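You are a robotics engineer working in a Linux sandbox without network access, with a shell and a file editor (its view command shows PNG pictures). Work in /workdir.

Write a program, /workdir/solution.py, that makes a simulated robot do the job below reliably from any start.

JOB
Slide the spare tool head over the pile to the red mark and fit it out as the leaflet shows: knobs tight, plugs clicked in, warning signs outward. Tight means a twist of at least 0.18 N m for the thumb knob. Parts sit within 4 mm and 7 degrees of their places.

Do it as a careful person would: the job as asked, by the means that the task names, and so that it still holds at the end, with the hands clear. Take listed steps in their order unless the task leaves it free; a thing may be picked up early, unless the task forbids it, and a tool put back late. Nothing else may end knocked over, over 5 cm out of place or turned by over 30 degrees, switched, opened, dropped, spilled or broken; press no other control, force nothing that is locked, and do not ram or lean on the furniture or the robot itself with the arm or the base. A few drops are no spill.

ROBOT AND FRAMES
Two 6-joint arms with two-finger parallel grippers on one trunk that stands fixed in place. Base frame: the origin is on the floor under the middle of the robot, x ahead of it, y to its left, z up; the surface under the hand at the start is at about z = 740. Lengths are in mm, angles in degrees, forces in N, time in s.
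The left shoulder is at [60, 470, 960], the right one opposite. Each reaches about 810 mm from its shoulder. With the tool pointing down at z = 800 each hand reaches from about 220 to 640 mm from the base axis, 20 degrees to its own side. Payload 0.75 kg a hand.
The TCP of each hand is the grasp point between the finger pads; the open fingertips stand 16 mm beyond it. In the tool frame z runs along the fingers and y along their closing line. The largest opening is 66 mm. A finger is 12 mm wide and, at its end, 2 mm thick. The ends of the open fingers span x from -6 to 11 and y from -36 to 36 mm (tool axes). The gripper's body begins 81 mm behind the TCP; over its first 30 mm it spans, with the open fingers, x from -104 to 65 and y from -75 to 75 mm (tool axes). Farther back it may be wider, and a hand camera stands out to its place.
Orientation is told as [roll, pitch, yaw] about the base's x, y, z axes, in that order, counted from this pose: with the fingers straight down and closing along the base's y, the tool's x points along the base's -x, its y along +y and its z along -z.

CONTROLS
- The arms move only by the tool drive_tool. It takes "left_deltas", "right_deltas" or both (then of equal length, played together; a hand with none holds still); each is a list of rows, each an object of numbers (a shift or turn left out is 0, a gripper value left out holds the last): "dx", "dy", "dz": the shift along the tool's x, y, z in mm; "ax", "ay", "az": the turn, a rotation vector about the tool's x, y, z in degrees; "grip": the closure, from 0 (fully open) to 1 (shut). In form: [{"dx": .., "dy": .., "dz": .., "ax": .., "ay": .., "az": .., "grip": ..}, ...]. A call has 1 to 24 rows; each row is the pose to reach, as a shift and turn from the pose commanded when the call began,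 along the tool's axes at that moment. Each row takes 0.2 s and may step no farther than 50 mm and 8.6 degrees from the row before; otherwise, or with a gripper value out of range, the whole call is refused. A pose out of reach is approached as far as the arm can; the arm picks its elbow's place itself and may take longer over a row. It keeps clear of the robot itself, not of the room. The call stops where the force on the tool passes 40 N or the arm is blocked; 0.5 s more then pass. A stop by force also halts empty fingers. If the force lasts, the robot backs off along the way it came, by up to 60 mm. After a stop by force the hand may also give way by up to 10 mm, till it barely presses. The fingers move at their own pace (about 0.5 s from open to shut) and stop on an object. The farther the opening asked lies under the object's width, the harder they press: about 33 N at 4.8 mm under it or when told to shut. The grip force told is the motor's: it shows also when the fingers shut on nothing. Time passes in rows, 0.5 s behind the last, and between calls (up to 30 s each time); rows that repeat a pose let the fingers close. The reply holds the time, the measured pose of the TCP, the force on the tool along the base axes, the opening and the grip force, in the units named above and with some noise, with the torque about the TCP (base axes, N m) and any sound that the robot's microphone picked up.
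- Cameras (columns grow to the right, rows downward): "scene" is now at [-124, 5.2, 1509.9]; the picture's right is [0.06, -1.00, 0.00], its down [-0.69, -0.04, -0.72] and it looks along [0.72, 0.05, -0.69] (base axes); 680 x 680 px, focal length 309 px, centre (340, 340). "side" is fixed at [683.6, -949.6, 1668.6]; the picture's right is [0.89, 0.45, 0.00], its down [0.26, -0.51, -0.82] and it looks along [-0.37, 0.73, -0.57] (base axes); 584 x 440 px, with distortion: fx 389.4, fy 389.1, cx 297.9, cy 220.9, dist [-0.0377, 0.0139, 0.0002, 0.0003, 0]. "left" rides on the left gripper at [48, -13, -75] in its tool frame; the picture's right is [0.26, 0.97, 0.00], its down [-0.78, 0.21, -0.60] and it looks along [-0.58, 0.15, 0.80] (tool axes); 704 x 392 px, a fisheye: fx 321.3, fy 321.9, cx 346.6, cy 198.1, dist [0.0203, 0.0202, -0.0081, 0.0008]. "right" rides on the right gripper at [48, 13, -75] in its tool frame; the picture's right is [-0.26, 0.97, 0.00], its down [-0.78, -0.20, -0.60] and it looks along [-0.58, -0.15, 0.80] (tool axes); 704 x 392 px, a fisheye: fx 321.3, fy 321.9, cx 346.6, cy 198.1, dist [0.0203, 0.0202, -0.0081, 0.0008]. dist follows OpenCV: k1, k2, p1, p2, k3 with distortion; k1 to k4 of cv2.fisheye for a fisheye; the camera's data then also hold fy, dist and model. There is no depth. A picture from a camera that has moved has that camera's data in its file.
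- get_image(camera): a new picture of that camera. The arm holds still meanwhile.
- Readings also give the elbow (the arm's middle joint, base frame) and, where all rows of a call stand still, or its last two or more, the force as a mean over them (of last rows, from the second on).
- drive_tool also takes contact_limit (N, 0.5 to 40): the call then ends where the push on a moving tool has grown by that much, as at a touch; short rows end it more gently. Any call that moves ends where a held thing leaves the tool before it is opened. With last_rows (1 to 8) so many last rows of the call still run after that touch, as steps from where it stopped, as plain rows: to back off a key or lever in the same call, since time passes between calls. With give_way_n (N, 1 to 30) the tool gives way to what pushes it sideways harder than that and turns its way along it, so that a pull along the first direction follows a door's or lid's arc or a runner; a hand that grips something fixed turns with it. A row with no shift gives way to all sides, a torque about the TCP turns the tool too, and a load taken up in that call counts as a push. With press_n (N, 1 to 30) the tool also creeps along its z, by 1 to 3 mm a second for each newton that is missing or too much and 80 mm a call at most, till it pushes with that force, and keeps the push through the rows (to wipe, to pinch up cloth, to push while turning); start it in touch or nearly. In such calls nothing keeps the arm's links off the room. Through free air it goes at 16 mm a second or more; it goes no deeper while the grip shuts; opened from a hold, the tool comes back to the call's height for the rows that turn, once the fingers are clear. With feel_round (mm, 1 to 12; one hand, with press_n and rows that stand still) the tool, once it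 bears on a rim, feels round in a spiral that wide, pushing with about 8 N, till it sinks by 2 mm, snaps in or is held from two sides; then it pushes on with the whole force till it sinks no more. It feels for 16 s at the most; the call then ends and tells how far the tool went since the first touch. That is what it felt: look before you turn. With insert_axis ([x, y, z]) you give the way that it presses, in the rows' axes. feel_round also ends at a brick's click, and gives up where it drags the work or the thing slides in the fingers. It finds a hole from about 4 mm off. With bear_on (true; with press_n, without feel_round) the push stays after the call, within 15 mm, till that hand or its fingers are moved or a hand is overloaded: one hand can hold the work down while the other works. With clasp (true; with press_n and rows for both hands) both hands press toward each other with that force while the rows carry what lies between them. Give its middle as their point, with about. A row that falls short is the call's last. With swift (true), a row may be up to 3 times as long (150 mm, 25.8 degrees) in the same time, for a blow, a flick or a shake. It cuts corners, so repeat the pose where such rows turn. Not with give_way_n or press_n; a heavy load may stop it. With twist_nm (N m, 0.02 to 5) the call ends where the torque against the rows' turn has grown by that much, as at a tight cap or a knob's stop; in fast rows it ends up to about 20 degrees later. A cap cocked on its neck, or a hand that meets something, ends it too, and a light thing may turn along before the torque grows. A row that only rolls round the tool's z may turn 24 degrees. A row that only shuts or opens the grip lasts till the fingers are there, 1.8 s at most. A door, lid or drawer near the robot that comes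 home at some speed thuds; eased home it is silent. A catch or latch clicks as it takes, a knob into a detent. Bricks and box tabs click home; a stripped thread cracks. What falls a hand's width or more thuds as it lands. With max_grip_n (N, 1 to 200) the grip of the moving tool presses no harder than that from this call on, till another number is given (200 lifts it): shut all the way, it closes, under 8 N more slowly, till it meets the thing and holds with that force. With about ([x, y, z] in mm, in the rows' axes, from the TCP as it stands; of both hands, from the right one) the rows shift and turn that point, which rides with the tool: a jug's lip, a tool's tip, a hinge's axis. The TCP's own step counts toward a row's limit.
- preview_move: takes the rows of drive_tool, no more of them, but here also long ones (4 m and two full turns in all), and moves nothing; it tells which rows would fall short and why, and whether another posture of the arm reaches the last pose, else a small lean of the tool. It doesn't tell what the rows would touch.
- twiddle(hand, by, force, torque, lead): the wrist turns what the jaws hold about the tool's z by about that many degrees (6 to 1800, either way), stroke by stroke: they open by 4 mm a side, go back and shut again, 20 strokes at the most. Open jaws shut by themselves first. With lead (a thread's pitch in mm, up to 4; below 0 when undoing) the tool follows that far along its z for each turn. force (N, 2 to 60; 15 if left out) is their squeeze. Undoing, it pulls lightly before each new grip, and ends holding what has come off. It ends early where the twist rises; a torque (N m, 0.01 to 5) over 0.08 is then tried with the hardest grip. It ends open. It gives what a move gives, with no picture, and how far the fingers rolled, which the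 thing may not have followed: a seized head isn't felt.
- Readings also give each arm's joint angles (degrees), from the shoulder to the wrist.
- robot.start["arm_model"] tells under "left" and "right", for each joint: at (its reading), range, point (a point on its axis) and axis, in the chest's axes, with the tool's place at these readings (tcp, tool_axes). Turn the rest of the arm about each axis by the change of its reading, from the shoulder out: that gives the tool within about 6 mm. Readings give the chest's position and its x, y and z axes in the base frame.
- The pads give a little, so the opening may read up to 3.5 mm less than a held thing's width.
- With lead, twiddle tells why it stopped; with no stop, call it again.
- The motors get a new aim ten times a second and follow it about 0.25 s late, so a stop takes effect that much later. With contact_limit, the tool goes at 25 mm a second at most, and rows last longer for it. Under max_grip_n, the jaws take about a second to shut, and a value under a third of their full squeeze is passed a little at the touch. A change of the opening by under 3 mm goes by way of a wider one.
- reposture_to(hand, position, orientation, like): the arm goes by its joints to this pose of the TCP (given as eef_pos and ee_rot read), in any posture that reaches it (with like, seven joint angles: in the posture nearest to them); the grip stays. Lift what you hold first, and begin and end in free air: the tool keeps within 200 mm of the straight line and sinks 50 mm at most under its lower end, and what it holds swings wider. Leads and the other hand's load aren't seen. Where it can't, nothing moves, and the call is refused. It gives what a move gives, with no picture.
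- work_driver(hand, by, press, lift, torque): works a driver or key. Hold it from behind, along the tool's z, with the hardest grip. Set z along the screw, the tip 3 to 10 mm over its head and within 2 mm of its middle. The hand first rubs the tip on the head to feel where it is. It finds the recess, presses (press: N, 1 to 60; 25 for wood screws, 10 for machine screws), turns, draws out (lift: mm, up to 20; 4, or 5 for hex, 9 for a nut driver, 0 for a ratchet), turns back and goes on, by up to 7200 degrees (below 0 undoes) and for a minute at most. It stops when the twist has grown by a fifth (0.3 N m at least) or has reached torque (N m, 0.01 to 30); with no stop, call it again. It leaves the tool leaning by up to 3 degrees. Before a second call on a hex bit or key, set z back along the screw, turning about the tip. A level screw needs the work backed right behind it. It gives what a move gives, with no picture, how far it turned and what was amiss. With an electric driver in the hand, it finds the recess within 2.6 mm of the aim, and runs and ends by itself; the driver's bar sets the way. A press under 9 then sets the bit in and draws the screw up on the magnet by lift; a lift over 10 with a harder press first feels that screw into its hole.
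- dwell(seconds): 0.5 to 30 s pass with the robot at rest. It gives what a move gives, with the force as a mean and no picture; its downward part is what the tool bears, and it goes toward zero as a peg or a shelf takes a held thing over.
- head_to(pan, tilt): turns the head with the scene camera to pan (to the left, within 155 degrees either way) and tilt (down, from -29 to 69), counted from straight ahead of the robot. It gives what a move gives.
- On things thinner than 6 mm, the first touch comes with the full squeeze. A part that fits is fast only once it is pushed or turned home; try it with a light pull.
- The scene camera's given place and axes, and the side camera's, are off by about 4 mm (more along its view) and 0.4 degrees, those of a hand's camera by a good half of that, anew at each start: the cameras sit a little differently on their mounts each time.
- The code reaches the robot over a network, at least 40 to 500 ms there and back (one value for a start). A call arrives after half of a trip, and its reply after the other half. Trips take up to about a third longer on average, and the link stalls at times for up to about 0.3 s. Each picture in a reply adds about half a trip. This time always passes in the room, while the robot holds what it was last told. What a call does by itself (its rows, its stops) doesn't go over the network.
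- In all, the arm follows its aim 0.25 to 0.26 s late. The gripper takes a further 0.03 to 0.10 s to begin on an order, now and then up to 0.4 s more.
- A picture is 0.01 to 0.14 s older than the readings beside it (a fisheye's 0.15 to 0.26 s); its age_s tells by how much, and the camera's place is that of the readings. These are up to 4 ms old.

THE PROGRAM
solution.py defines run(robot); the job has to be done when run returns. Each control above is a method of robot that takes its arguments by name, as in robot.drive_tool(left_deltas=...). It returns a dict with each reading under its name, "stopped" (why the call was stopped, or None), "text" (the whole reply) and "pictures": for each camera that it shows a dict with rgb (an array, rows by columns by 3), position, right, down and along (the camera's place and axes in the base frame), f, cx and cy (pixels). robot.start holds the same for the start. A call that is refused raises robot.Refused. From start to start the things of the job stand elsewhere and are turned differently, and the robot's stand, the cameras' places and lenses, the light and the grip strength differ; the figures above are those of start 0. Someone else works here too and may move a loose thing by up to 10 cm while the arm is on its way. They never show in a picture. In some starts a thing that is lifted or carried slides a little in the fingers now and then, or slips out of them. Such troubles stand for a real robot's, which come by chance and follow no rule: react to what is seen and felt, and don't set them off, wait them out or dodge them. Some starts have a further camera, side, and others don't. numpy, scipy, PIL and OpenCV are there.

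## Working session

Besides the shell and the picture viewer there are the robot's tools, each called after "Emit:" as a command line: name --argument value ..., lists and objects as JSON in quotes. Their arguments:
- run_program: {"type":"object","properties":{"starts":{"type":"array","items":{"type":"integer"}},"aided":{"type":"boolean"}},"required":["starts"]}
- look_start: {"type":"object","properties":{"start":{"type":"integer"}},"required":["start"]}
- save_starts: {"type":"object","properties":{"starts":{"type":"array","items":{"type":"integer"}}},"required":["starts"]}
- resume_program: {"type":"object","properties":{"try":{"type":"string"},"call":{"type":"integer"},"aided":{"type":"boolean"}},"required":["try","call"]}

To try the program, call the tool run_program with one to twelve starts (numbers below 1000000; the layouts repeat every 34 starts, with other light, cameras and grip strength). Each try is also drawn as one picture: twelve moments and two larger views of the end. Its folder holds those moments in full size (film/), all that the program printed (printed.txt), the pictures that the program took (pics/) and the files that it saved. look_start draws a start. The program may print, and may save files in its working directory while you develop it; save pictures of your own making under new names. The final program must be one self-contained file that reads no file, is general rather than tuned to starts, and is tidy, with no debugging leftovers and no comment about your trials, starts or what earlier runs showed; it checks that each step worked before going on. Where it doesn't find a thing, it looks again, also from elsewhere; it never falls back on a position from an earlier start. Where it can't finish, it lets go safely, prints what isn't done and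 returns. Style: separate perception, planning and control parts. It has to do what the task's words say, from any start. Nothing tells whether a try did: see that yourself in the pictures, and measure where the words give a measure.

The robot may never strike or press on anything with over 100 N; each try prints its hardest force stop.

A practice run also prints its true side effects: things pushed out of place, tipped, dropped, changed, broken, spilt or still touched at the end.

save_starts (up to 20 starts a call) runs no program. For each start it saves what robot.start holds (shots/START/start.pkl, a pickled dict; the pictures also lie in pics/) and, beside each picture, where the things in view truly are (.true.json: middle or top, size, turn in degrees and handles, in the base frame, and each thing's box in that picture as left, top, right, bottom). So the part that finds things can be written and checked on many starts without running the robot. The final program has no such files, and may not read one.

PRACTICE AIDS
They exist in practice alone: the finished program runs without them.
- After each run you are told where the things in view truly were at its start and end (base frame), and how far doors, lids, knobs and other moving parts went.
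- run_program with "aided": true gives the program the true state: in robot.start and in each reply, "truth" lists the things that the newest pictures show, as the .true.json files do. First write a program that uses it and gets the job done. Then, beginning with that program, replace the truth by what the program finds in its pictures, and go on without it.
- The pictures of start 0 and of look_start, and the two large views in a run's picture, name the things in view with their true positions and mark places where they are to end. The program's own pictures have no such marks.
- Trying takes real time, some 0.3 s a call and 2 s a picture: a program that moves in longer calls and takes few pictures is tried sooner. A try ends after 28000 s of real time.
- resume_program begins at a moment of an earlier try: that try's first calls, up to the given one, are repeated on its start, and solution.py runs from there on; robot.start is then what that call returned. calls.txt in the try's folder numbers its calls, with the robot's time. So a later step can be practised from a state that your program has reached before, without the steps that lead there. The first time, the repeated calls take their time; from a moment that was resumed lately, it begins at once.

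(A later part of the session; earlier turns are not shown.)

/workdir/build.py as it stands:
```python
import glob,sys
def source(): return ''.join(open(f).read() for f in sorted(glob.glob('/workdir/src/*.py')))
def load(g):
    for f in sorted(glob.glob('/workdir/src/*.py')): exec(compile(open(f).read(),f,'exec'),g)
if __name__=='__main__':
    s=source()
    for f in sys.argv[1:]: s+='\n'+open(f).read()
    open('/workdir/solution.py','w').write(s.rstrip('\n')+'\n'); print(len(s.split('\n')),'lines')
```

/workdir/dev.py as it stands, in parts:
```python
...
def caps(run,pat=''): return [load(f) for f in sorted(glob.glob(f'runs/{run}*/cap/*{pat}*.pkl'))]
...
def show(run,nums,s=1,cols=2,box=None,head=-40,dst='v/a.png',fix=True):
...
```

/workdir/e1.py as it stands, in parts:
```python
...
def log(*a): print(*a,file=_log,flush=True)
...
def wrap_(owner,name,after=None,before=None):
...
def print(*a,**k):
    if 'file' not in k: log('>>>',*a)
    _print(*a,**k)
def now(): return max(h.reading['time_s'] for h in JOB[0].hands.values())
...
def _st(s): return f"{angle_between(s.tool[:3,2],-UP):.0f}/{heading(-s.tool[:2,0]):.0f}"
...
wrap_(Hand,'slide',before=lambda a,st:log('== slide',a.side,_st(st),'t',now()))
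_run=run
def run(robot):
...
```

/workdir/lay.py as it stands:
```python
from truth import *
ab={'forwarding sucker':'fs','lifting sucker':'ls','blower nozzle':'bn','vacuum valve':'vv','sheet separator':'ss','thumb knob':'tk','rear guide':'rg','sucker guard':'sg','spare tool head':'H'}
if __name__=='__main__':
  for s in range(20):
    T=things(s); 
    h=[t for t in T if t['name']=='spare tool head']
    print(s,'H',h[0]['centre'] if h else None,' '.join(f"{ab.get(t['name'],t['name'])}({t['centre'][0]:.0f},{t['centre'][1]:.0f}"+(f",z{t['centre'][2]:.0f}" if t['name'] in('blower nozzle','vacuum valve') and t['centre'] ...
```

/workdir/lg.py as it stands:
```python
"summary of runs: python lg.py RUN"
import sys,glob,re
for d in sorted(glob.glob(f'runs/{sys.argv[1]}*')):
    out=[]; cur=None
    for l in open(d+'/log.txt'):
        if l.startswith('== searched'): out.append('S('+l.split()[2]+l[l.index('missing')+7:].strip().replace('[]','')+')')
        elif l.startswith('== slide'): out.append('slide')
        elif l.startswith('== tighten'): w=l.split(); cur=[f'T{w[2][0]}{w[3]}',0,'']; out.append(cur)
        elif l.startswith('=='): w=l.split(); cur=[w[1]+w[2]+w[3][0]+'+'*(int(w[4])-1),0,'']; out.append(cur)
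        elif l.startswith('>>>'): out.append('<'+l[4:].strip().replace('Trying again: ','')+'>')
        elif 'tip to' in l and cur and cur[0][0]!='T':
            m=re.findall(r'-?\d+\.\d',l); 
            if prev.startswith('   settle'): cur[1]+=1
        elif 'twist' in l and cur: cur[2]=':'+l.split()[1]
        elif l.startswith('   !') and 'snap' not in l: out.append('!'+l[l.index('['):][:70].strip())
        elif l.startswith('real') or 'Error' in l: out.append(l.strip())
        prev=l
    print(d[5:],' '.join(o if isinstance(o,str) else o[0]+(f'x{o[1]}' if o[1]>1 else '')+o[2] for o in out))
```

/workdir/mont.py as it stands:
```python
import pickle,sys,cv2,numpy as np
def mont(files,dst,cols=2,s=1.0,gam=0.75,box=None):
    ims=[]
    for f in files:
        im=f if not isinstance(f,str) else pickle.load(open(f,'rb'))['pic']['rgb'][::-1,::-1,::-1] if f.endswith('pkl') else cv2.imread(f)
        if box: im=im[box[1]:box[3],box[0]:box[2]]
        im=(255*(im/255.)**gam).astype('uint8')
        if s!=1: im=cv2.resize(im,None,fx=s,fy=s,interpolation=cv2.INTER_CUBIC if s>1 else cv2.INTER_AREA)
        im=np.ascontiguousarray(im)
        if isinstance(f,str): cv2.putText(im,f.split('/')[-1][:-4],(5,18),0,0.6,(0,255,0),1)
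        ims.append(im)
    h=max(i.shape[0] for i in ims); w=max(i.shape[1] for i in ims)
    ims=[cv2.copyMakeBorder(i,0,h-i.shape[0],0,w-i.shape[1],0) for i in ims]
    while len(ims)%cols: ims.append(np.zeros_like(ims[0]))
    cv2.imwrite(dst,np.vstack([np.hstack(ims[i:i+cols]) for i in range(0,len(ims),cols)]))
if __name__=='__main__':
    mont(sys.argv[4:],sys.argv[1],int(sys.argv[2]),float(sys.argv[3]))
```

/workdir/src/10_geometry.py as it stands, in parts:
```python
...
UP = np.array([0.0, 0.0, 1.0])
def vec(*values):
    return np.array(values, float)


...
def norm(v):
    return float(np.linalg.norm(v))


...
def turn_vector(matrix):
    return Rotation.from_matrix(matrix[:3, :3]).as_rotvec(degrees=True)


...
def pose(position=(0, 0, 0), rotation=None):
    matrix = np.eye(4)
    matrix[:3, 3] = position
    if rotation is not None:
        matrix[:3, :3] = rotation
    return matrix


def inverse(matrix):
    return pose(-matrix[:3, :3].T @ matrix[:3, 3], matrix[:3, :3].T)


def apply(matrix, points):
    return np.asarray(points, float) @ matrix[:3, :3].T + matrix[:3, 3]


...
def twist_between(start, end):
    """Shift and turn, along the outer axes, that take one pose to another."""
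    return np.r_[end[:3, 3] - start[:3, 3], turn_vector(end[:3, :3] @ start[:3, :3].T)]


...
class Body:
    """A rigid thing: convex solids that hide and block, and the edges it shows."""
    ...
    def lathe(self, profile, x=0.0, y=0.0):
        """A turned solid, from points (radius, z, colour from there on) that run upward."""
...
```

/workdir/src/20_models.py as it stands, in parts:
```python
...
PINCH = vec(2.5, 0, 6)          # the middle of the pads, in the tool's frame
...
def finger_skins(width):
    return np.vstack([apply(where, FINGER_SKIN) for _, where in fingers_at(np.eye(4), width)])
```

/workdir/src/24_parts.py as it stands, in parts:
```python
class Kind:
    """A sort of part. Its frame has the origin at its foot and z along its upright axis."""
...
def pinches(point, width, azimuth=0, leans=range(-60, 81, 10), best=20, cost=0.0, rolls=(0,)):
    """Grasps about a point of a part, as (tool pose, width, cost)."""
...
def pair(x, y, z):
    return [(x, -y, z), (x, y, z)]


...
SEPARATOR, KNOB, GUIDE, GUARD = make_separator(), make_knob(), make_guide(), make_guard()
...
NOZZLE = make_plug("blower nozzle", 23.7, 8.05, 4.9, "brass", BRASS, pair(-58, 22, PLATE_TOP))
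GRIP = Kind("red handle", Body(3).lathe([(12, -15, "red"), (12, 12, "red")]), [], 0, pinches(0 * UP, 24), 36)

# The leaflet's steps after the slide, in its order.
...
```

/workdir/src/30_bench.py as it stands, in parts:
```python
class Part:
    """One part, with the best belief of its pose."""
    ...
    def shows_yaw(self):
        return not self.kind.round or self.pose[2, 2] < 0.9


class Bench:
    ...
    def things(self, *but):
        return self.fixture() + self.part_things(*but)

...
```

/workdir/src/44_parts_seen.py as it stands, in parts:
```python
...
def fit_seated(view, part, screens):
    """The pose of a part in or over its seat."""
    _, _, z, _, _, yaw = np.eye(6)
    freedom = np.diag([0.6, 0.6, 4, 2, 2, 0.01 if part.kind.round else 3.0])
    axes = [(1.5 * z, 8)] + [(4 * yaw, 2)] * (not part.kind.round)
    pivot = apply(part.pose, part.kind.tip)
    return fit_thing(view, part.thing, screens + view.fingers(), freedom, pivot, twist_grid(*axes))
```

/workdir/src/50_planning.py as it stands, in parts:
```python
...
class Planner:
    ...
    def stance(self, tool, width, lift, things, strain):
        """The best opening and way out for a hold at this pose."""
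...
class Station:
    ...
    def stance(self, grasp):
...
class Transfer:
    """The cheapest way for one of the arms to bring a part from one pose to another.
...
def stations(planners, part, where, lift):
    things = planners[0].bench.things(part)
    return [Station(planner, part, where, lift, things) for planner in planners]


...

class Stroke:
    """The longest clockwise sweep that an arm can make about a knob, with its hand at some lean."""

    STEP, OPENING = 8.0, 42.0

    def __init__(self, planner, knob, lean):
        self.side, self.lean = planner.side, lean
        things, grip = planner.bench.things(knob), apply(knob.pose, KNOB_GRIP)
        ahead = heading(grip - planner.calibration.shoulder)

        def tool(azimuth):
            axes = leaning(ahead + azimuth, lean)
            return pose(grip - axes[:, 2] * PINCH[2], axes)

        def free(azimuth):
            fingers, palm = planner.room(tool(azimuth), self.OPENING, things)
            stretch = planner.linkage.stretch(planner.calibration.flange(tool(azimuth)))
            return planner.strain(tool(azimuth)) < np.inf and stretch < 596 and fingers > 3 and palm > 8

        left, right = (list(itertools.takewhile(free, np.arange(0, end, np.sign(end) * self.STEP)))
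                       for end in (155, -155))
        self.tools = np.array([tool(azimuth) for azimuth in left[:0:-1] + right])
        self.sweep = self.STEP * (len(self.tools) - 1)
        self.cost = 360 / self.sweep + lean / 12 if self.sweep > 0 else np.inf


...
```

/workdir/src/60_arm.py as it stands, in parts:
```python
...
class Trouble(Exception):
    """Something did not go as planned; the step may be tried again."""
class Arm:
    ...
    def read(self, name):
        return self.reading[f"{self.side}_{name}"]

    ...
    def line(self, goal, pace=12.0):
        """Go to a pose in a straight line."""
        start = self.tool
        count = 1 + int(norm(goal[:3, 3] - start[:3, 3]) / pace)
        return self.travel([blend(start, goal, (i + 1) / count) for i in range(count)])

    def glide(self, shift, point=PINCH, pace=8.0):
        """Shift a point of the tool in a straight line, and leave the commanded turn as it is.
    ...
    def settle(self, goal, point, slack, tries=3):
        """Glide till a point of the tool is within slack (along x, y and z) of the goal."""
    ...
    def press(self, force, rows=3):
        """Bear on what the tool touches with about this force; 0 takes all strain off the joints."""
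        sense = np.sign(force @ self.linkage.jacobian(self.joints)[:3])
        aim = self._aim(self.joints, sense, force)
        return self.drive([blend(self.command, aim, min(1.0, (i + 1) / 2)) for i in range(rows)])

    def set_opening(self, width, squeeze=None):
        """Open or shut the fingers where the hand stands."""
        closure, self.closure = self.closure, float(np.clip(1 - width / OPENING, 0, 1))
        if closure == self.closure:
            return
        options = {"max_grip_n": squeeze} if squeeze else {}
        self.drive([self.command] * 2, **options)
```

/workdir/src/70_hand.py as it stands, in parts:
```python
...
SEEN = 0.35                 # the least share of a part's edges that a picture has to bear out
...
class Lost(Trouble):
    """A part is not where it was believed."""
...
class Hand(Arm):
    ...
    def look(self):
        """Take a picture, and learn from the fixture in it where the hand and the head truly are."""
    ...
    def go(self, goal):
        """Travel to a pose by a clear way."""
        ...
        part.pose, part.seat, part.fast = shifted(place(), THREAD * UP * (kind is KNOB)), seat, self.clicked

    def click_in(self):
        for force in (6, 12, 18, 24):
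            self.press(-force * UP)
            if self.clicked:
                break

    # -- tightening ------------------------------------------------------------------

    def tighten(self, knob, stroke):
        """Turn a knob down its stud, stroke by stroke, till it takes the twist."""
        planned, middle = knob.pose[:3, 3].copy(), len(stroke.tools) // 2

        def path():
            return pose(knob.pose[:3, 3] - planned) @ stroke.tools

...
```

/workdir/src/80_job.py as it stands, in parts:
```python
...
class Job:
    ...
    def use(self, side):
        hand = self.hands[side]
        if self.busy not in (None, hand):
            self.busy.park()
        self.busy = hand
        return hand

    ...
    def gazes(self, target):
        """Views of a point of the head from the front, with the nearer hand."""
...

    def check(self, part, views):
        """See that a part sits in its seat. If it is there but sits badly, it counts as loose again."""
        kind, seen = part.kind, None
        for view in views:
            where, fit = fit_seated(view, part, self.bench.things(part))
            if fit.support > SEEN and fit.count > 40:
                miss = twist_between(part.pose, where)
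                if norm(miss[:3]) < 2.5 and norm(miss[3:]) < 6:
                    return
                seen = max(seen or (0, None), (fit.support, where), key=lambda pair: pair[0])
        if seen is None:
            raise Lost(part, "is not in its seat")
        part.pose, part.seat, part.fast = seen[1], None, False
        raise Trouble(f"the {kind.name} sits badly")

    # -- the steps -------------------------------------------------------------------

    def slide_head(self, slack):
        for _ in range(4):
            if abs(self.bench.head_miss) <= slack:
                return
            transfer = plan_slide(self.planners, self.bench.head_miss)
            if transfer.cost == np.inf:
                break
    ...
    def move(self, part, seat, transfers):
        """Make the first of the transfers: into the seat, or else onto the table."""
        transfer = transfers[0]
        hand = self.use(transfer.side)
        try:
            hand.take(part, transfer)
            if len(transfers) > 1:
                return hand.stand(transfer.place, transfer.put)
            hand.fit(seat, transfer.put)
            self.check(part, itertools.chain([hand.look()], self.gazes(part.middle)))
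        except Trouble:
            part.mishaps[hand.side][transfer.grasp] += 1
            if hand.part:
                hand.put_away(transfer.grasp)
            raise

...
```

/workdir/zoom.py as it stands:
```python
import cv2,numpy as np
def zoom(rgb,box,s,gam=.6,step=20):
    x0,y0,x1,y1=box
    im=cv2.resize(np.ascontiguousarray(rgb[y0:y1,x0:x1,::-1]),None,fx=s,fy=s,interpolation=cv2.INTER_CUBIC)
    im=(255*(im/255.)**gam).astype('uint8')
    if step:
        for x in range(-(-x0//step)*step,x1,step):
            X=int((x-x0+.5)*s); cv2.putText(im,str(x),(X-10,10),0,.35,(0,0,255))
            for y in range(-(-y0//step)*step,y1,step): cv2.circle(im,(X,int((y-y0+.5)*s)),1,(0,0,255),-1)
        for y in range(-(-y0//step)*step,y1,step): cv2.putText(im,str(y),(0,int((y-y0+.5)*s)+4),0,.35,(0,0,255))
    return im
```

```bash
cd /workdir && cat > t1.py <<'E'
from dev import *
for v in caps('029_start10'):
    if 'kind' in v.d and int(v.name[:3]) in (30,31,32,33,38,39,40,41):
        print(v.name, turn_vector(v.d['where']), v.d['where'][:3,3])
show('029_start10',[39,40,41,42],s=1)
E
python t1.py; cat src/10_geometry.py | grep -n "^def \|^class \|    def " ; cat src/20_models.py src/15_linkage.py
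```

```text
030_held [0.12 1.82 0.43] [ -76.14 -127.08   56.47]
031_held [-0.95  2.31 -0.11] [ -60.15 -127.67   53.56]
032_held [-0.31  1.93  0.36] [ -60.73 -125.93   43.65]
033_seated [ 0.17 -1.62 -2.5 ] [ -56.68 -126.05   35.32]
038_held [-0.5   3.19  0.46] [-76.72  44.8   56.29]
039_held [0.19 3.32 0.94] [-61.01  44.61  54.63]
040_held [-0.67  2.84  0.92] [-62.01  45.27  42.36]
041_seated [ 0.43 -2.72 -6.43] [-55.49  45.85  35.35]
9:def vec(*values):
13:def unit(v):
17:def norm(v):
21:def wrap(angle, period=360.0):
25:def turn(rotvec):
30:def turn_vector(matrix):
34:def rot_y(angle):
38:def rot_z(angle):
42:def pose(position=(0, 0, 0), rotation=None):
50:def inverse(matrix):
54:def apply(matrix, points):
58:def shifted(matrix, offset):
62:def nudged(matrix, twist, pivot):
68:def twist_between(start, end):
73:def blend(start, end, share):
77:def heading(v):
81:def angle_between(a, b):
85:def aligning(a, b):
93:class Body:
96:    def __init__(self, step):
106:    def _add_edge(self, points, tangents, faces=0.0):
111:    def _include(self, corners):
116:    def lines(self, corners, closed=False):
125:    def rectangle(self, xs, ys, z):
128:    def circle(self, x, y, z, radius, slopes=np.zeros((2, 2))):
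137:    def hull(self, corners):
144:    def box(self, xs, ys, zs, edges=True):
152:    def lathe(self, profile, x=0.0, y=0.0):
168:    def strip(self, section, half):
176:    def outline(self, eye):
195:    def entries(self, eye, rays, grow=0.0):
217:    def hides(self, eye, points, grow):
220:    def skin(self, spacing):
236:    def distance(self, points):


# =============================================================================
# Models: the hand, the fixture and the parts
# =============================================================================

SIDES = ("left", "right")
OPENING = 66.0
PINCH = vec(2.5, 0, 6)          # the middle of the pads, in the tool's frame


def make_finger():
    """The finger on the tool's +y side, at an opening of 0."""
    finger = Body(3.0)
    finger.hull(vec((7.7, 0.3, 15.6), (-2, 0.2, 15.2), (7.5, 1.2, 15.6), (-2, 1.2, 15.2),
                    (19, 5.8, -40), (19.2, 24.3, -40), (-27, 7, -52), (-23, 25, -42),
                    (19, 8, -60), (19, 26, -60), (-22, 8, -60), (-22, 26, -60)))
    finger.hull(vec(*[(x, y, z) for x, z in ((18, -39), (25, -45), (27.3, -51), (25, -57), (18, -61))
                      for y in (1.7 - 0.103 * z, 26.2)]))
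    finger.box((-21, 19), (8, 26.2), (-82, -60), edges=False)
    finger.lines([(19, 5.8, -39.7), (7.7, 0.3, 15.6), (-2, 0.2, 15.0), (-25.5, 6.7, -48.5)])
    finger.lines([(7.5, 1.1, 15.8), (19.2, 24.3, -40)])
    return finger


def make_palm():
    """The left gripper's body with its two cameras; the right one is its mirror image."""
    palm = Body(10.0)
    palm.hull(vec(*[(x, side * y, z) for x, y in ((21, 75), (-27, 75), (-37, 20))
                    for side in (1, -1) for z in (-101, -80)]))
    palm.hull(vec(*[(x, y, z) for x, z in ((20, -100), (42, -79), (55, -69), (65, -83), (52, -94))
                    for y in (-25, -4)]))
    palm.hull(vec(*[(x, y, z) for x, z in ((-30, -112), (-64, -117), (-103, -101), (-112, -123),
                                           (-70, -143), (-30, -130)) for y in (-22, 22)]))
    palm.box((-32, 20), (-22, 22), (-150, -101)).box((-26, 26), (-27, 27), (-215, -150))
    return palm


FINGER = make_finger()
FINGER_SKIN = FINGER.skin(6.0)
PALM_SKINS = {"left": make_palm().skin(11.0)}
PALM_SKINS["right"] = PALM_SKINS["left"] * (1, -1, 1)


def fingers_at(tool, width):
    """Both fingers as (body, pose); the second one is the mirror image of the first."""
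    return [(FINGER, tool @ pose((0, side * width / 2, 0), np.diag([1, side, 1]))) for side in (1, -1)]


def finger_skins(width):
    return np.vstack([apply(where, FINGER_SKIN) for _, where in fingers_at(np.eye(4), width)])


DOWNWARD = np.diag([-1.0, 1.0, -1.0])       # the tool's axes at roll, pitch and yaw 0


def leaning(azimuth, lean):
    """Tool axes with the fingers pointing down and, by lean, toward an azimuth."""
    return rot_z(azimuth) @ rot_y(-lean) @ DOWNWARD


class Linkage:
    """One arm's joints: waist, shoulder, elbow, forearm roll, wrist pitch, wrist roll."""

    UPPER, FORE, HAND = vec(59.55, 0, 300), 300.0, 199.8
    AXES = np.eye(3)[[2, 1, 1, 2, 1, 2]]
    FULL_STRETCH = 605.4    # from the shoulder to the wrist
    STRETCH = 602.0         # the most that is planned for

    def __init__(self, shoulder):
        self.shoulder = np.array(shoulder, float)

    def frames(self, joints):
        """The frame of each joint, and last that of the tool."""
        links = [0 * UP, self.UPPER, 0 * UP, self.FORE * UP, 0 * UP, self.HAND * UP]
        chain = [pose(self.shoulder)]
        for axis, angle, link in zip(self.AXES, joints, links):
            chain.append(chain[-1] @ pose(rotation=turn(axis * angle)) @ pose(link))
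        return chain

    def tool(self, joints):
        return self.frames(joints)[-1]

    def jacobian(self, joints):
        """Twist of the tool per degree of each joint."""
        *frames, tool = self.frames(joints)
        axes = np.array([f[:3, :3] @ axis for f, axis in zip(frames, self.AXES)])
        levers = tool[:3, 3] - np.array([f[:3, 3] for f in frames])
        return np.c_[np.radians(np.cross(axes, levers)), axes].T

    def wrist(self, tools):
        """The wrist's place as seen from the shoulder; takes stacks of poses too."""
        return tools[..., :3, 3] - self.HAND * tools[..., :3, 2] - self.shoulder

    def stretch(self, tools):
        return np.linalg.norm(self.wrist(tools), axis=-1)

    def joints(self, tools):
        """Joint angles, elbow up, for a pose or a stack of poses."""
        x, y, z = np.moveaxis(self.wrist(tools), -1, 0)
        a, b, c = norm(self.UPPER), self.FORE, self.stretch(tools)
        crank = np.arctan2(self.UPPER[0], self.UPPER[2])
        waist = np.arctan2(y, x)
        rise = np.arccos(np.clip((a * a + c * c - b * b) / (2 * a * c), -1, 1))
        shoulder = np.arctan2(np.hypot(x, y), z) - rise - crank
        elbow = np.arccos(np.clip((c * c - a * a - b * b) / (2 * a * b), -1, 1)) + crank
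        forearm = Rotation.from_euler("ZY", np.stack([waist, shoulder + elbow], -1)).as_matrix()
        m = np.swapaxes(forearm, -1, -2) @ tools[..., :3, :3]
        return np.degrees(np.stack([
            waist, shoulder, elbow, np.arctan2(m[..., 1, 2], m[..., 0, 2]),
            np.arccos(m[..., 2, 2].clip(-1, 1)), np.arctan2(m[..., 2, 1], -m[..., 2, 0])], -1))

    def strain(self, tools):
        """How awkward the poses are: 0 when easy, inf out of reach or near a joint's end."""
        _, shoulder, elbow, *wrist = np.moveaxis(self.joints(tools), -1, 0)
        roll, pitch, spin = np.abs(wrist)
        stretch = (self.stretch(tools) - 545) / (self.STRETCH - 545)
        loads = np.array([stretch, stretch, stretch, (shoulder - 55) / 13, (elbow - 135) / 17, (roll - 50) / 55,
                          (32 - pitch) / 18, (pitch - 105) / 17, (spin - 110) / 58])
        return np.where(loads.max(0) <= 1, (loads.clip(0) ** 2).sum(0) + (roll + spin) / 200, np.inf)

    def pulled_in(self, tool, spare):
        """The pose, drawn level toward the shoulder as far as the reach demands."""
        wrist = self.wrist(tool)
        room = np.sqrt((self.STRETCH - spare) ** 2 - wrist[2] ** 2)
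        level = wrist * (1, 1, 0)
        return shifted(tool, -unit(level) * max(0.0, norm(level) - room))
```

View /workdir/v/a.png

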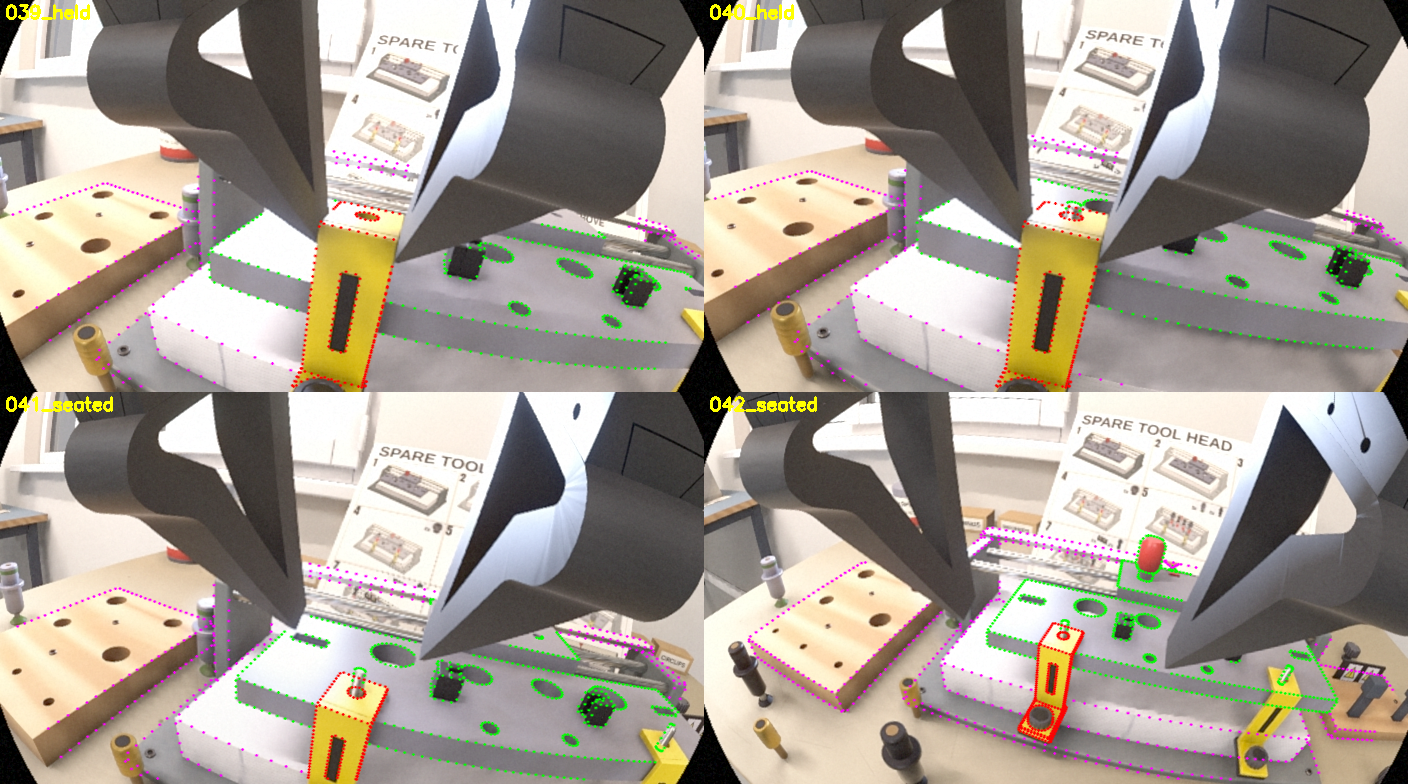

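```bash
cd /workdir && python - <<'E'
import re
def sub(f,a,b,n=1):
    s=open(f).read(); assert s.count(a)>=1,(f,a); open(f,'w').write(s.replace(a,b) if n==0 else s.replace(a,b,n))
open('ed.py','w').write('''def sub(f,a,b,n=1):
    import glob
    f=glob.glob('/workdir/src/'+f+'*')[0] if '.' not in f else f
    s=open(f).read(); assert s.count(a)>=1,(f,a); assert n==0 or s.count(a)==n,(f,a,s.count(a)); open(f,'w').write(s.replace(a,b))
def between(f,a,b,new):
    "replace from the start of a up to (not including) b"
    import glob
    f=glob.glob('/workdir/src/'+f+'*')[0] if '.' not in f else f
    s=open(f).read(); i=s.index(a); j=s.index(b,i+1) if b else len(s); open(f,'w').write(s[:i]+new+s[j:])
''')
from ed import *
sub('30','return not self.kind.round or self.pose[2, 2] < 0.9','return bool(not self.kind.round or self.pose[2, 2] < 0.9)')
sub('24','''GRIP = Kind("red handle", Body(3).lathe([(12, -15, "red"), (12, 12, "red")]), [], 0, pinches(0 * UP, 24), 36)
''','''
# Things that the hand works on and does not carry: the head's handle, and the front of a fitted separator.
GRIP = Kind("red handle", Body(3).lathe([(12, -15, "red"), (12, 12, "red")]), [], 0, pinches(0 * UP, 24), 36)
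WEB = Kind("web", SEPARATOR.body, [], 0, pinches(vec(-32, 0, 63), 0, leans=range(20, 61, 10), best=30), 1)
WEB_FLUSH = -15.0           # the x of a separator's front when its web lies against the head's plate
''')
sub('50','''class Stroke:''','''def plan_squaring(planners, separator):
    """The arm, and its stance, that can push a fitted separator's web against the plate."""
    before = stations(planners, Part(WEB, separator.pose), separator.pose, 5)
    return Transfer(before, before)


class Stroke:''')
sub('70','''    # -- tightening ---''','''    def square(self, separator, stance):
        """Push a separator's web flat against the plate's edge, which turns it straight."""
        self.set_opening(stance.opening)
        self.go(stance.outside)
        self.look()
        self.line(stance.tool)
        self.settle(apply(stance.tool, PINCH), PINCH, vec(2, 1, 1.5))
        x, _, z = apply(inverse(separator.pose) @ self.tool, finger_skins(self.width)).T
        self.glide(vec(WEB_FLUSH - x[z < SEPARATOR.height].max(), 0, 0), pace=2.5)
        self.press(vec(3, 0, 0))
        self.line(stance.tool)
        self.line(stance.outside)

    # -- tightening ---''')
between('80','    def check(self','    # -- the steps','''    def check(self, part, hand=None):
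        """See that a part sits in its seat, and return its twist from there.

        A hand that is there already looks first. A part that sits badly counts as loose again.
        """
        tip, seen = pose(part.kind.tip), (SEEN, None)
        for view in itertools.chain([hand.look()] if hand else [], self.gazes(part.middle)):
            where, fit = fit_seated(view, part, self.bench.things(part))
            if fit.support > SEEN and fit.count > 40:
                miss = twist_between(part.pose @ tip, where @ tip)
                if norm(miss[:3]) < 2.8 and norm(miss[3:5]) < 6:
                    return miss
                seen = max(seen, (fit.support, where), key=lambda pair: pair[0])
        if seen[1] is None:
            raise Lost(part, "is not in its seat")
        part.pose, part.seat, part.fast = seen[1], None, False
        raise Trouble(f"the {part.kind.name} sits badly")

    def square(self, separator, skew):
        for _ in range(3):
            transfer = plan_squaring(self.planners, separator)
            if abs(skew) < 2.5 or transfer.cost == np.inf:
                return
            hand = self.use(transfer.side)
            hand.square(separator, transfer.take)
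            skew = self.check(separator, hand)[5]

''')
sub('80','''            self.check(part, itertools.chain([hand.look()], self.gazes(part.middle)))
''','''            miss = self.check(part, hand)
            if part.kind is SEPARATOR:
                self.square(part, miss[5])
''')
sub('e1.py',"_run=run","wrap_(Hand,'square',before=lambda a,p,st:log('== square 0',a.side,'1',_st(st),'t',now()))\n_run=run")
E
python build.py e1.py && python -c "import solution" ; rm -f log.txt
```

```text
2374 lines
```

Emit:
run_program --starts '[3,10,13,15]' --aided true

```text
start 3: the program ran to its end; ended at 606 s after 301 calls; force stops 0; side effects: none; picture: runs/030_start3/film.png
truly, at the start (base frame, mm): lifting sucker middle [617.0, 461.0, 777.0], turned 50.0 degrees; forwarding sucker middle [361.0, 309.0, 777.0], turned -110.0 degrees; sheet separator middle [550.0, -385.0, 774.0], turned 166.0 degrees; rear guide middle [495.0, -190.0, 777.0], turned -90.0 degrees; lifting sucker middle [349.0, 248.0, 777.0], turned 58.0 degrees; forwarding sucker middle [300.0, 419.0, 777.0], turned 42.0 degrees; sheet separator middle [615.0, -229.0, 774.0], turned 45.0 degrees; rear guide middle [495.0, -280.0, 777.0], turned -90.0 degrees; sucker guard middle [565.0, -235.0, 764.0], turned -90.0 degrees; blower nozzle middle [718.0, 262.0, 763.0], turned 41.0 degrees; thumb knob middle [375.0, -34.0, 754.0], turned -107.0 degrees; blower nozzle middle [662.0, 303.0, 763.0], turned -125.0 degrees; thumb knob middle [336.0, -92.0, 754.0], turned -98.0 degrees; vacuum valve middle [289.0, 121.0, 761.0], turned -164.0 degrees; spare tool head middle [489.0, 121.0, 836.0], slid to 0.0 (shut 0.0, open 40.0); leaflet middle [768.0, 8.0, 873.0],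 turned -92.0 degrees
truly, at the end (base frame, mm): lifting sucker middle [617.0, 461.0, 777.0], turned 50.0 degrees; forwarding sucker middle [361.0, 309.0, 777.0], turned -110.0 degrees; sheet separator middle [415.0, -6.0, 809.0], turned -91.0 degrees; rear guide middle [495.0, -190.0, 777.0], turned -90.0 degrees; lifting sucker middle [349.0, 248.0, 777.0], turned 58.0 degrees; forwarding sucker middle [300.0, 419.0, 777.0], turned 42.0 degrees; sheet separator middle [383.0, 170.0, 774.0], turned -90.0 degrees; rear guide middle [495.0, -280.0, 777.0], turned -90.0 degrees; sucker guard middle [565.0, -235.0, 764.0], turned -90.0 degrees; blower nozzle middle [718.0, 262.0, 763.0], turned 41.0 degrees; thumb knob middle [375.0, -34.0, 754.0], turned -107.0 degrees; blower nozzle middle [662.0, 303.0, 763.0], turned -125.0 degrees; thumb knob middle [336.0, -92.0, 754.0], turned -98.0 degrees; vacuum valve middle [289.0, 121.0, 761.0], turned -164.0 degrees
truly, parts that move: spare tool head slides from 0 (shut) to 40 (open) mm: 0 at the start, 0 to 40.2 on the way, 40.1 at the end
Trying again: the left hand was stopped on its way.
Trying again: the sheet separator is not where it was.
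Trying again: the sheet separator was missed by the fingers.
Trying again: the sheet separator was missed by the fingers.
Trying again: the sheet separator was missed by the fingers.
Trying again: the sheet separator was missed by the fingers.
Trying again: the sheet separator was missed by the fingers.
Trying again: the sheet separator was missed by the fingers.
Not done: 1 x sheet separator not fitted; 2 x thumb knob not fitted; 2 x lifting sucker not fitted; 2 x forwarding sucker not fitted; 1 x vacuum valve not fitted; 2 x blower nozzle not fitted; 1 x sucker guard not fitted; 2 x rear guide not fitted.

start 10: the program ran to its end; ended at 1223 s after 666 calls; force stops 0; side effects: none; picture: runs/030_start10/film.png
truly, at the start (base frame, mm): lifting sucker middle [322.0, 340.0, 777.0], turned 90.0 degrees; forwarding sucker middle [534.0, 221.0, 777.0], turned 113.0 degrees; sheet separator middle [514.0, -511.0, 774.0], turned 38.0 degrees; rear guide middle [495.0, -290.0, 777.0], turned -90.0 degrees; lifting sucker middle [332.0, 148.0, 777.0], turned -138.0 degrees; forwarding sucker middle [455.0, 494.0, 777.0], turned 134.0 degrees; sheet separator middle [333.0, -161.0, 774.0], turned -176.0 degrees; rear guide middle [495.0, -380.0, 777.0], turned -90.0 degrees; sucker guard middle [565.0, -335.0, 764.0], turned -90.0 degrees; blower nozzle middle [291.0, 268.0, 763.0], turned -2.0 degrees; thumb knob middle [640.0, -373.0, 754.0], turned -20.0 degrees; blower nozzle middle [391.0, 182.0, 763.0], turned -4.0 degrees; thumb knob middle [396.0, -297.0, 754.0], turned 36.0 degrees; vacuum valve middle [330.0, -21.0, 761.0], turned -146.0 degrees; spare tool head middle [489.0, 21.0, 836.0], slid to 0.0 (shut 0.0, open 40.0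)
truly, at the end (base frame, mm): lifting sucker middle [481.0, 3.0, 829.0], turned 0.0 degrees; forwarding sucker middle [481.0, -94.0, 829.0], turned 133.0 degrees; sheet separator middle [414.0, -105.0, 809.0], turned -90.0 degrees; rear guide middle [473.0, 104.0, 825.0], turned -90.0 degrees; lifting sucker middle [481.0, -43.0, 829.0], turned -159.0 degrees; forwarding sucker middle [483.0, 53.0, 829.0], turned 94.0 degrees; sheet separator middle [413.0, 67.0, 809.0], turned -90.0 degrees; rear guide middle [474.0, -143.0, 825.0], turned -89.0 degrees; sucker guard middle [455.0, -19.0, 864.0], turned -90.0 degrees; blower nozzle middle [432.0, -42.0, 839.0], turned 56.0 degrees; thumb knob middle [432.0, 66.0, 858.0], turned -6.0 degrees; blower nozzle middle [432.0, 2.0, 840.0], turned 5.0 degrees; thumb knob middle [432.0, -106.0, 858.0], turned 18.0 degrees; vacuum valve middle [536.0, -50.0, 854.0], turned 164.0 degrees
truly, parts that move: spare tool head slides from 0 (shut) to 40 (open) mm: 0 at the start, 0 to 44.7 on the way, 39.9 at the end
The head stands at the mark and is fitted out.

start 13: the program ran to its end; ended at 698 s after 409 calls; force stops 1, the hardest at 40 N; side effects: none; picture: runs/030_start13/film.png
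truly, at the start (base frame, mm): lifting sucker middle [293.0, 377.0, 777.0], turned -53.0 degrees; forwarding sucker middle [395.0, 427.0, 777.0], turned 111.0 degrees; sheet separator middle [339.0, -30.0, 774.0], turned -162.0 degrees; rear guide middle [495.0, -340.0, 777.0], turned -90.0 degrees; lifting sucker middle [555.0, 176.0, 777.0], turned -51.0 degrees; forwarding sucker middle [351.0, 156.0, 777.0], turned 172.0 degrees; sheet separator middle [355.0, -292.0, 774.0], turned -175.0 degrees; rear guide middle [495.0, -430.0, 777.0], turned -90.0 degrees; sucker guard middle [565.0, -385.0, 764.0], turned -90.0 degrees; blower nozzle middle [331.0, 61.0, 763.0], turned 52.0 degrees; thumb knob middle [326.0, -423.0, 754.0], turned 65.0 degrees; blower nozzle middle [352.0, 102.0, 763.0], turned 162.0 degrees; thumb knob middle [341.0, -549.0, 754.0], turned 169.0 degrees; vacuum valve middle [608.0, 186.0, 761.0], turned -127.0 degrees; spare tool head middle [489.0, -29.0, 836.0], slid to 0.0 (shut 0.0, open 40.0)
truly, at the end (base frame, mm): lifting sucker middle [293.0, 377.0, 777.0], turned -53.0 degrees; forwarding sucker middle [395.0, 427.0, 777.0], turned 111.0 degrees; sheet separator middle [415.0, 16.0, 809.0], turned -90.0 degrees; rear guide middle [495.0, -340.0, 777.0], turned -90.0 degrees; lifting sucker middle [555.0, 176.0, 777.0], turned -51.0 degrees; forwarding sucker middle [351.0, 156.0, 777.0], turned 172.0 degrees; sheet separator middle [413.0, -157.0, 809.0], turned -90.0 degrees; rear guide middle [495.0, -430.0, 777.0], turned -90.0 degrees; sucker guard middle [565.0, -385.0, 764.0], turned -90.0 degrees; blower nozzle middle [331.0, 61.0, 763.0], turned 52.0 degrees; thumb knob middle [432.0, -156.0, 858.0], turned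 62.0 degrees; blower nozzle middle [352.0, 102.0, 763.0], turned 162.0 degrees; thumb knob middle [441.0, 34.0, 855.0], turned 124.0 degrees; vacuum valve middle [608.0, 186.0, 761.0], turned -127.0 degrees
truly, parts that move: spare tool head slides from 0 (shut) to 40 (open) mm: 0 at the start, 0 to 60 on the way, 40.1 at the end
Trying again: the right hand met something.
Trying again: the thumb knob is not in its seat.
Trying again: the thumb knob is not where it was.
Trying again: the thumb knob is not where it was.
Trying again: the thumb knob is not where it was.
Trying again: the thumb knob is not where it was.
Trying again: the thumb knob is not where it was.
Trying again: the thumb knob is not where it was.
Not done: 1 x thumb knob not fitted; 2 x lifting sucker not fitted; 2 x forwarding sucker not fitted; 1 x vacuum valve not fitted; 2 x blower nozzle not fitted; 1 x sucker guard not fitted; 2 x rear guide not fitted.

start 15: the program ran to its end; ended at 991 s after 636 calls; force stops 0; side effects: none; picture: runs/030_start15/film.png
truly, at the start (base frame, mm): lifting sucker middle [628.0, 290.0, 777.0], turned -18.0 degrees; forwarding sucker middle [305.0, 275.0, 777.0], turned 115.0 degrees; sheet separator middle [347.0, -92.0, 774.0], turned 155.0 degrees; rear guide middle [495.0, -390.0, 777.0], turned -90.0 degrees; lifting sucker middle [489.0, 124.0, 777.0], turned -51.0 degrees; forwarding sucker middle [313.0, -21.0, 777.0], turned -160.0 degrees; sheet separator middle [605.0, -334.0, 774.0], turned -135.0 degrees; rear guide middle [495.0, -480.0, 777.0], turned -90.0 degrees; sucker guard middle [565.0, -435.0, 764.0], turned -90.0 degrees; blower nozzle middle [307.0, 77.0, 763.0], turned -71.0 degrees; thumb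 knob middle [353.0, -541.0, 754.0], turned -180.0 degrees; blower nozzle middle [385.0, 386.0, 763.0], turned 94.0 degrees; thumb knob middle [333.0, -252.0, 754.0], turned -44.0 degrees; vacuum valve middle [319.0, 117.0, 761.0], turned -10.0 degrees; spare tool head middle [489.0, -79.0, 836.0], slid to 0.0 (shut 0.0, open 40.0)
truly, at the end (base frame, mm): lifting sucker middle [481.0, -97.0, 829.0], turned 22.0 degrees; forwarding sucker middle [483.0, -47.0, 829.0], turned 175.0 degrees; sheet separator middle [414.0, -206.0, 809.0], turned -90.0 degrees; rear guide middle [473.0, 2.0, 825.0], turned -90.0 degrees; lifting sucker middle [481.0, -144.0, 829.0], turned -90.0 degrees; forwarding sucker middle [483.0, -193.0, 829.0], turned -180.0 degrees; sheet separator middle [413.0, -35.0, 809.0], turned -90.0 degrees; rear guide middle [473.0, -243.0, 825.0], turned -90.0 degrees; sucker guard middle [455.0, -120.0, 864.0], turned -90.0 degrees; blower nozzle middle [432.0, -98.0, 839.0], turned -98.0 degrees; thumb knob middle [432.0, -206.0, 858.0], turned -158.0 degrees; blower nozzle middle [432.0, -142.0, 839.0], turned 133.0 degrees; thumb knob middle [432.0, -34.0, 858.0], turned -89.0 degrees; vacuum valve middle [536.0, -150.0, 854.0], turned -51.0 degrees
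truly, parts that move: spare tool head slides from 0 (shut) to 40 (open) mm: 0 at the start, 0 to 44.3 on the way, 40.3 at the end
The head stands at the mark and is fitted out.
```

```bash
cd /workdir
python lg.py 030 | cut -c1-900; grep -n -A22 "== ss 1" runs/030_start3/log.txt | head -60 | cut -c1-260
```

```text
030_start10 S(26) slide ss0r square0r ss1l tk0r Tr0:0.48 tk1r Tl0:0.49 ls0r ls1l fs1l fs0lx2 vv0r bn1l bn0l sg0r rg0r rg1r+ rg1l <The head stands at the mark and is fitted out.> real time 807 robot 1222.6
030_start13 S(26) slide ss1l square0l square0l square0l ss0r tk0r Tr0:0.13 !['stopped in row 4 (right hand): the force on the tool passed its limi <the right hand met something.> Tr0:0.49 slide tk1rx2 <the thumb knob is not in its seat.> S(3) tk1l <the thumb knob is not where it was.> S(3) tk1l <the thumb knob is not where it was.> S(3) tk1l <the thumb knob is not where it was.> S(3) tk1l <the thumb knob is not where it was.> S(3) tk1l <the thumb knob is not where it was.> S(3) tk1l <the thumb knob is not where it was.> S(3) <Not done: 1 x thumb knob not fitted; 2 x lifting sucker not fitted; 2 x forwarding sucker not fitted; 1 x vacuum valve not fitted; 2 x blower nozzle not fitted; 1 x sucker guard not fitted; 2 x rear guide not fitted.> real time 473 robot 697.8
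030_start15 S(26) slide ss1r ss0r square0r tk0r Tr0:0.47 tk1r Tr0:0.51 ls1l ls0l+ ls0r fs0r fs1l vv0r bn1r bn0l sg0r rg0r rg1r <The head stands at the mark and is fitted out.> real time 704 robot 990.6
030_start3 S(26) slide ss0r ss1r+ ss1l !['left hand out of reach, approached as far as the arm can: row 1 (row !['left hand out of reach, approached as far as the arm can: row 1 (row !['left hand out of reach, approached as far as the arm can: row 2 (row <the left hand was stopped on its way.> ss1l <the sheet separator is not where it was.> S(3) ss1l <the sheet separator was missed by the fingers.> S(3) ss1l <the sheet separator was missed by the fingers.> S(3) ss1l <the sheet separator was missed by the fingers.> S(3) ss1l <the sheet separator was missed by the fingers.> S(3) ss1l <the sheet separator was missed by the fingers.> S(3) ss1l <the sheet separator was missed by the fingers.> S(3) <Not done: 1 x sheet separator not fitted; 2 x thumb knob not fitted; 2 x lifting sucker not fitted; 2 x forwarding sucker not fitted; 1 x vacuum valve not fitted; 2 x blower nozzle not fitted; 1 x 
19:== ss 1 right 2 g 24 30/-45 30/90 cost 4.1 t 210.6
20-   [34] pre [-0.2 1.0 0.2 0.1 0.0 -0.2] 0.85 118 cam None
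21-   [35] pre [0.4 -0.6 0.0 -0.2 -0.1 0.0] 0.85 231 cam None
22-   [36] held [-0.0 0.3 -0.3 0.5 -0.4 -0.5] 0.84 217 cam None w 23.7
23-   [37] held [0.7 -0.0 3.3 0.0 2.3 0.3] 0.79 210 cam 0.6 w 23.7
24-   [38] held [-0.0 -0.0 -0.0 0.0 -0.0 0.2] 0.77 204 cam 0.55 w 23.7
25-   settle [0.0 0.0 3.0] [-0.7 -0.5 0.1]
26-   settle [0.0 0.0 1.0] [-0.2 1.0 0.3]
27:== ss 1 left 1 g 7 10/-90 10/-0 cost 2.0 t 245.1
28-   [39] pre [1.6 0.9 0.7 -0.2 0.2 0.6] 0.87 267 cam (0.69, 203)
29-   [40] pre [-0.1 0.4 0.5 0.3 0.2 0.1] 0.76 309 cam (0.59, 74)
30-   [41] held [0.2 -0.3 -0.8 -0.0 0.1 0.1] 0.75 260 cam 0.72 w 23.7
31-   [42] held [-0.8 0.5 5.3 0.6 -8.6 -0.2] 0.59 277 cam 0.73 w 23.7
32-   [43] held [3.3 -0.2 1.5 -0.2 -10.7 -0.2] 0.7 209 cam 0.7 w 23.7
33-   [44] held [2.3 -0.1 3.5 -0.1 -21.5 -0.3] 0.7 118 cam 0.58 w 22.9
34-   [45] held [2.3 0.0 2.5 -0.6 -20.0 0.1] 0.85 53 cam 0.67 w 22.9
35-   settle [0.0 0.0 18.0] [-0.2 0.3 -0.7]
36-   [46] held [-1.3 0.0 1.3 -0.2 1.7 -0.1] 0.63 59 cam 0.69 w 22.9
37-   settle [0.0 0.0 18.0] [-0.5 0.5 -1.2]
38-   tip to [0.0 0.0 9.0] [-2.4 1.2 12.2] [16.0, -7.3, 11.9]
39-   [47] held [0.8 -0.0 -0.7 -0.2 -0.1 -0.7] 0.74 60 cam 0.68 w 22.9
40-   tip to [0.0 0.0 19.0] [0.3 0.0 21.1] [-21.2, 11.0, -0.6]
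41-   tip to [-14.0 0.0 18.0] [-14.8 1.9 9.6] [22.5, -12.4, -3.8]
42-   [48] held [1.0 -0.3 -0.4 -0.1 -0.4 -0.4] 0.71 56 cam 0.64 w 22.9
43-   [49] held [0.0 0.1 0.0 0.3 -0.1 0.4] 0.7 56 cam 0.6 w 22.9
44-   [50] held [0.1 0.0 -0.1 0.3 -0.1 0.3] 0.71 57 cam 0.58 w 22.9
45-   [51] held [0.1 0.1 -0.1 0.1 -0.0 0.3] 0.7 57 cam 0.59 w 22.9
46-   ! left 305.8 ['left hand out of reach, approached as far as the arm can: row 1 (row 1: joint 5 at its end (1 is at the shoulder); short by 10.0 mm and 0.0 degrees)']
47-   ! left 307.1 ['left hand out of reach, approached as far as the arm can: row 1 (row 1: joint 5 at its end (1 is at the shoulder); short by 7.0 mm and 0.0 degrees)']
48-   [52] held [-0.2 0.1 0.3 0.1 -0.2 -0.0] 0.74 55 cam 0.59 w 22.9
49-   ! left 309.7 ['left hand out of reach, approached as far as the arm can: row 2 (row 2: joint 5 at its end (1 is at the shoulder); short by 10.0 mm and 0.0 degrees)']
--
51:== ss 1 left 1 g 6 1/0 0/-0 cost 2.5 t 309.7
52-   [53] pre [3.5 7.1 -0.0 0.1 0.2 5.1] 0.15 194 cam (0.64, 592)
53-   [54] held [5.5 0.2 -11.2 -0.4 25.2 0.7] 0.2 169 cam 0.64 w 40.0
54-   [55] held [-5.9 0.4 -4.8 0.6 -17.3 0.2] 0.21 218 cam 0.57 w 40.0
55-   [56] held [-7.9 0.3 1.2 0.3 -21.8 0.2] 0.19 224 cam 0.55 w 40.0
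56-   [57] held [-8.1 0.7 2.4 0.6 -21.5 0.3] 0.23 224 cam 0.54 w 40.0
57-   [58] held [-7.8 0.6 2.5 0.9 -21.6 -0.3] 0.19 224 cam 0.55 w 40.0
58-   settle [0.0 0.0 3.0] [2.6 -7.4 28.7]
59-   settle [0.0 0.0 1.0] [3.0 -7.6 30.5]
60->>> Trying again: the sheet separator is not where it was.
61-== searched 3 61 359.9 rg[5 -310 0] rg[5 -400 0] sg[76 -355 0] bn[228 142 0] bn[172 182 0] vv[-202 0 0] fs[-130 190 0] fs[-190 300 0] ls[-142 128 0] ls[128 342 0] tk[-154 -212 0] tk[-115 -154 0] ss[-89 50 10] missing []
62:== ss 1 left 1 g 7 10/2 10/-0 cost 2.1 t 359.9
63-   [62] pre [-0.9 -1.3 -0.2 -0.2 -0.1 -3.4] 0.55 233 cam (0.69, 466)
64-   [63] pre [0.5 0.6 -0.2 -0.1 -0.8 2.0] 0.53 256 cam (0.67, 344)
65->>> Trying again: the sheet separator was missed by the fingers.
66-== searched 3 66 399.2 rg[5 -310 0] rg[5 -400 0] sg[76 -355 0] bn[228 142 0] bn[172 182 0] vv[-202 0 0] fs[-130 190 0] fs[-190 300 0] ls[-142 128 0] ls[128 342 0] tk[-154 -212 0] tk[-115 -154 0] ss[-89 50 10] missing []
67:== ss 1 left 1 g 7 10/2 10/-0 cost 2.1 t 399.2
68-   [67] pre [-0.3 -0.6 -0.2 0.0 -0.5 -2.0] 0.51 236 cam (0.69, 460)
69-   [68] pre [0.1 0.3 -0.3 -0.1 0.5 1.4] 0.5 253 cam (0.68, 344)
70->>> Trying again: the sheet separator was missed by the fingers.
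71-== searched 3 71 438.6 rg[5 -310 0] rg[5 -400 0] sg[76 -355 0] bn[228 142 0] bn[172 182 0] vv[-202 0 0] fs[-130 190 0] fs[-190 300 0] ls[-142 128 0] ls[128 342 0] tk[-154 -212 0] tk[-115 -154 0] ss[-89 50 10] missing []
72:== ss 1 left 1 g 7 10/2 10/-0 cost 2.1 t 438.6
73-   [72] pre [-1.0 -1.3 -0.3 -0.2 0.0 -3.7] 0.55 233 cam (0.69, 463)
74-   [73] pre [0.8 0.9 -0.2 -0.1 0.1 2.7] 0.52 259 cam (0.68, 343)
75->>> Trying again: the sheet separator was missed by the fingers.
76-== searched 3 76 477.7 rg[5 -310 0] rg[5 -400 0] sg[76 -355 0] bn[228 142 0] bn[172 182 0] vv[-202 0 0] fs[-130 190 0] fs[-190 300 0] ls[-142 128 0] ls[128 342 0] tk[-154 -212 0] tk[-115 -154 0] ss[-89 50 10] missing []
77:== ss 1 left 1 g 7 10/2 10/-0 cost 2.1 t 477.7
78-   [77] pre [-0.9 -1.3 -0.2 -0.1 -0.0 -3.5] 0.56 231 cam (0.69, 467)
```

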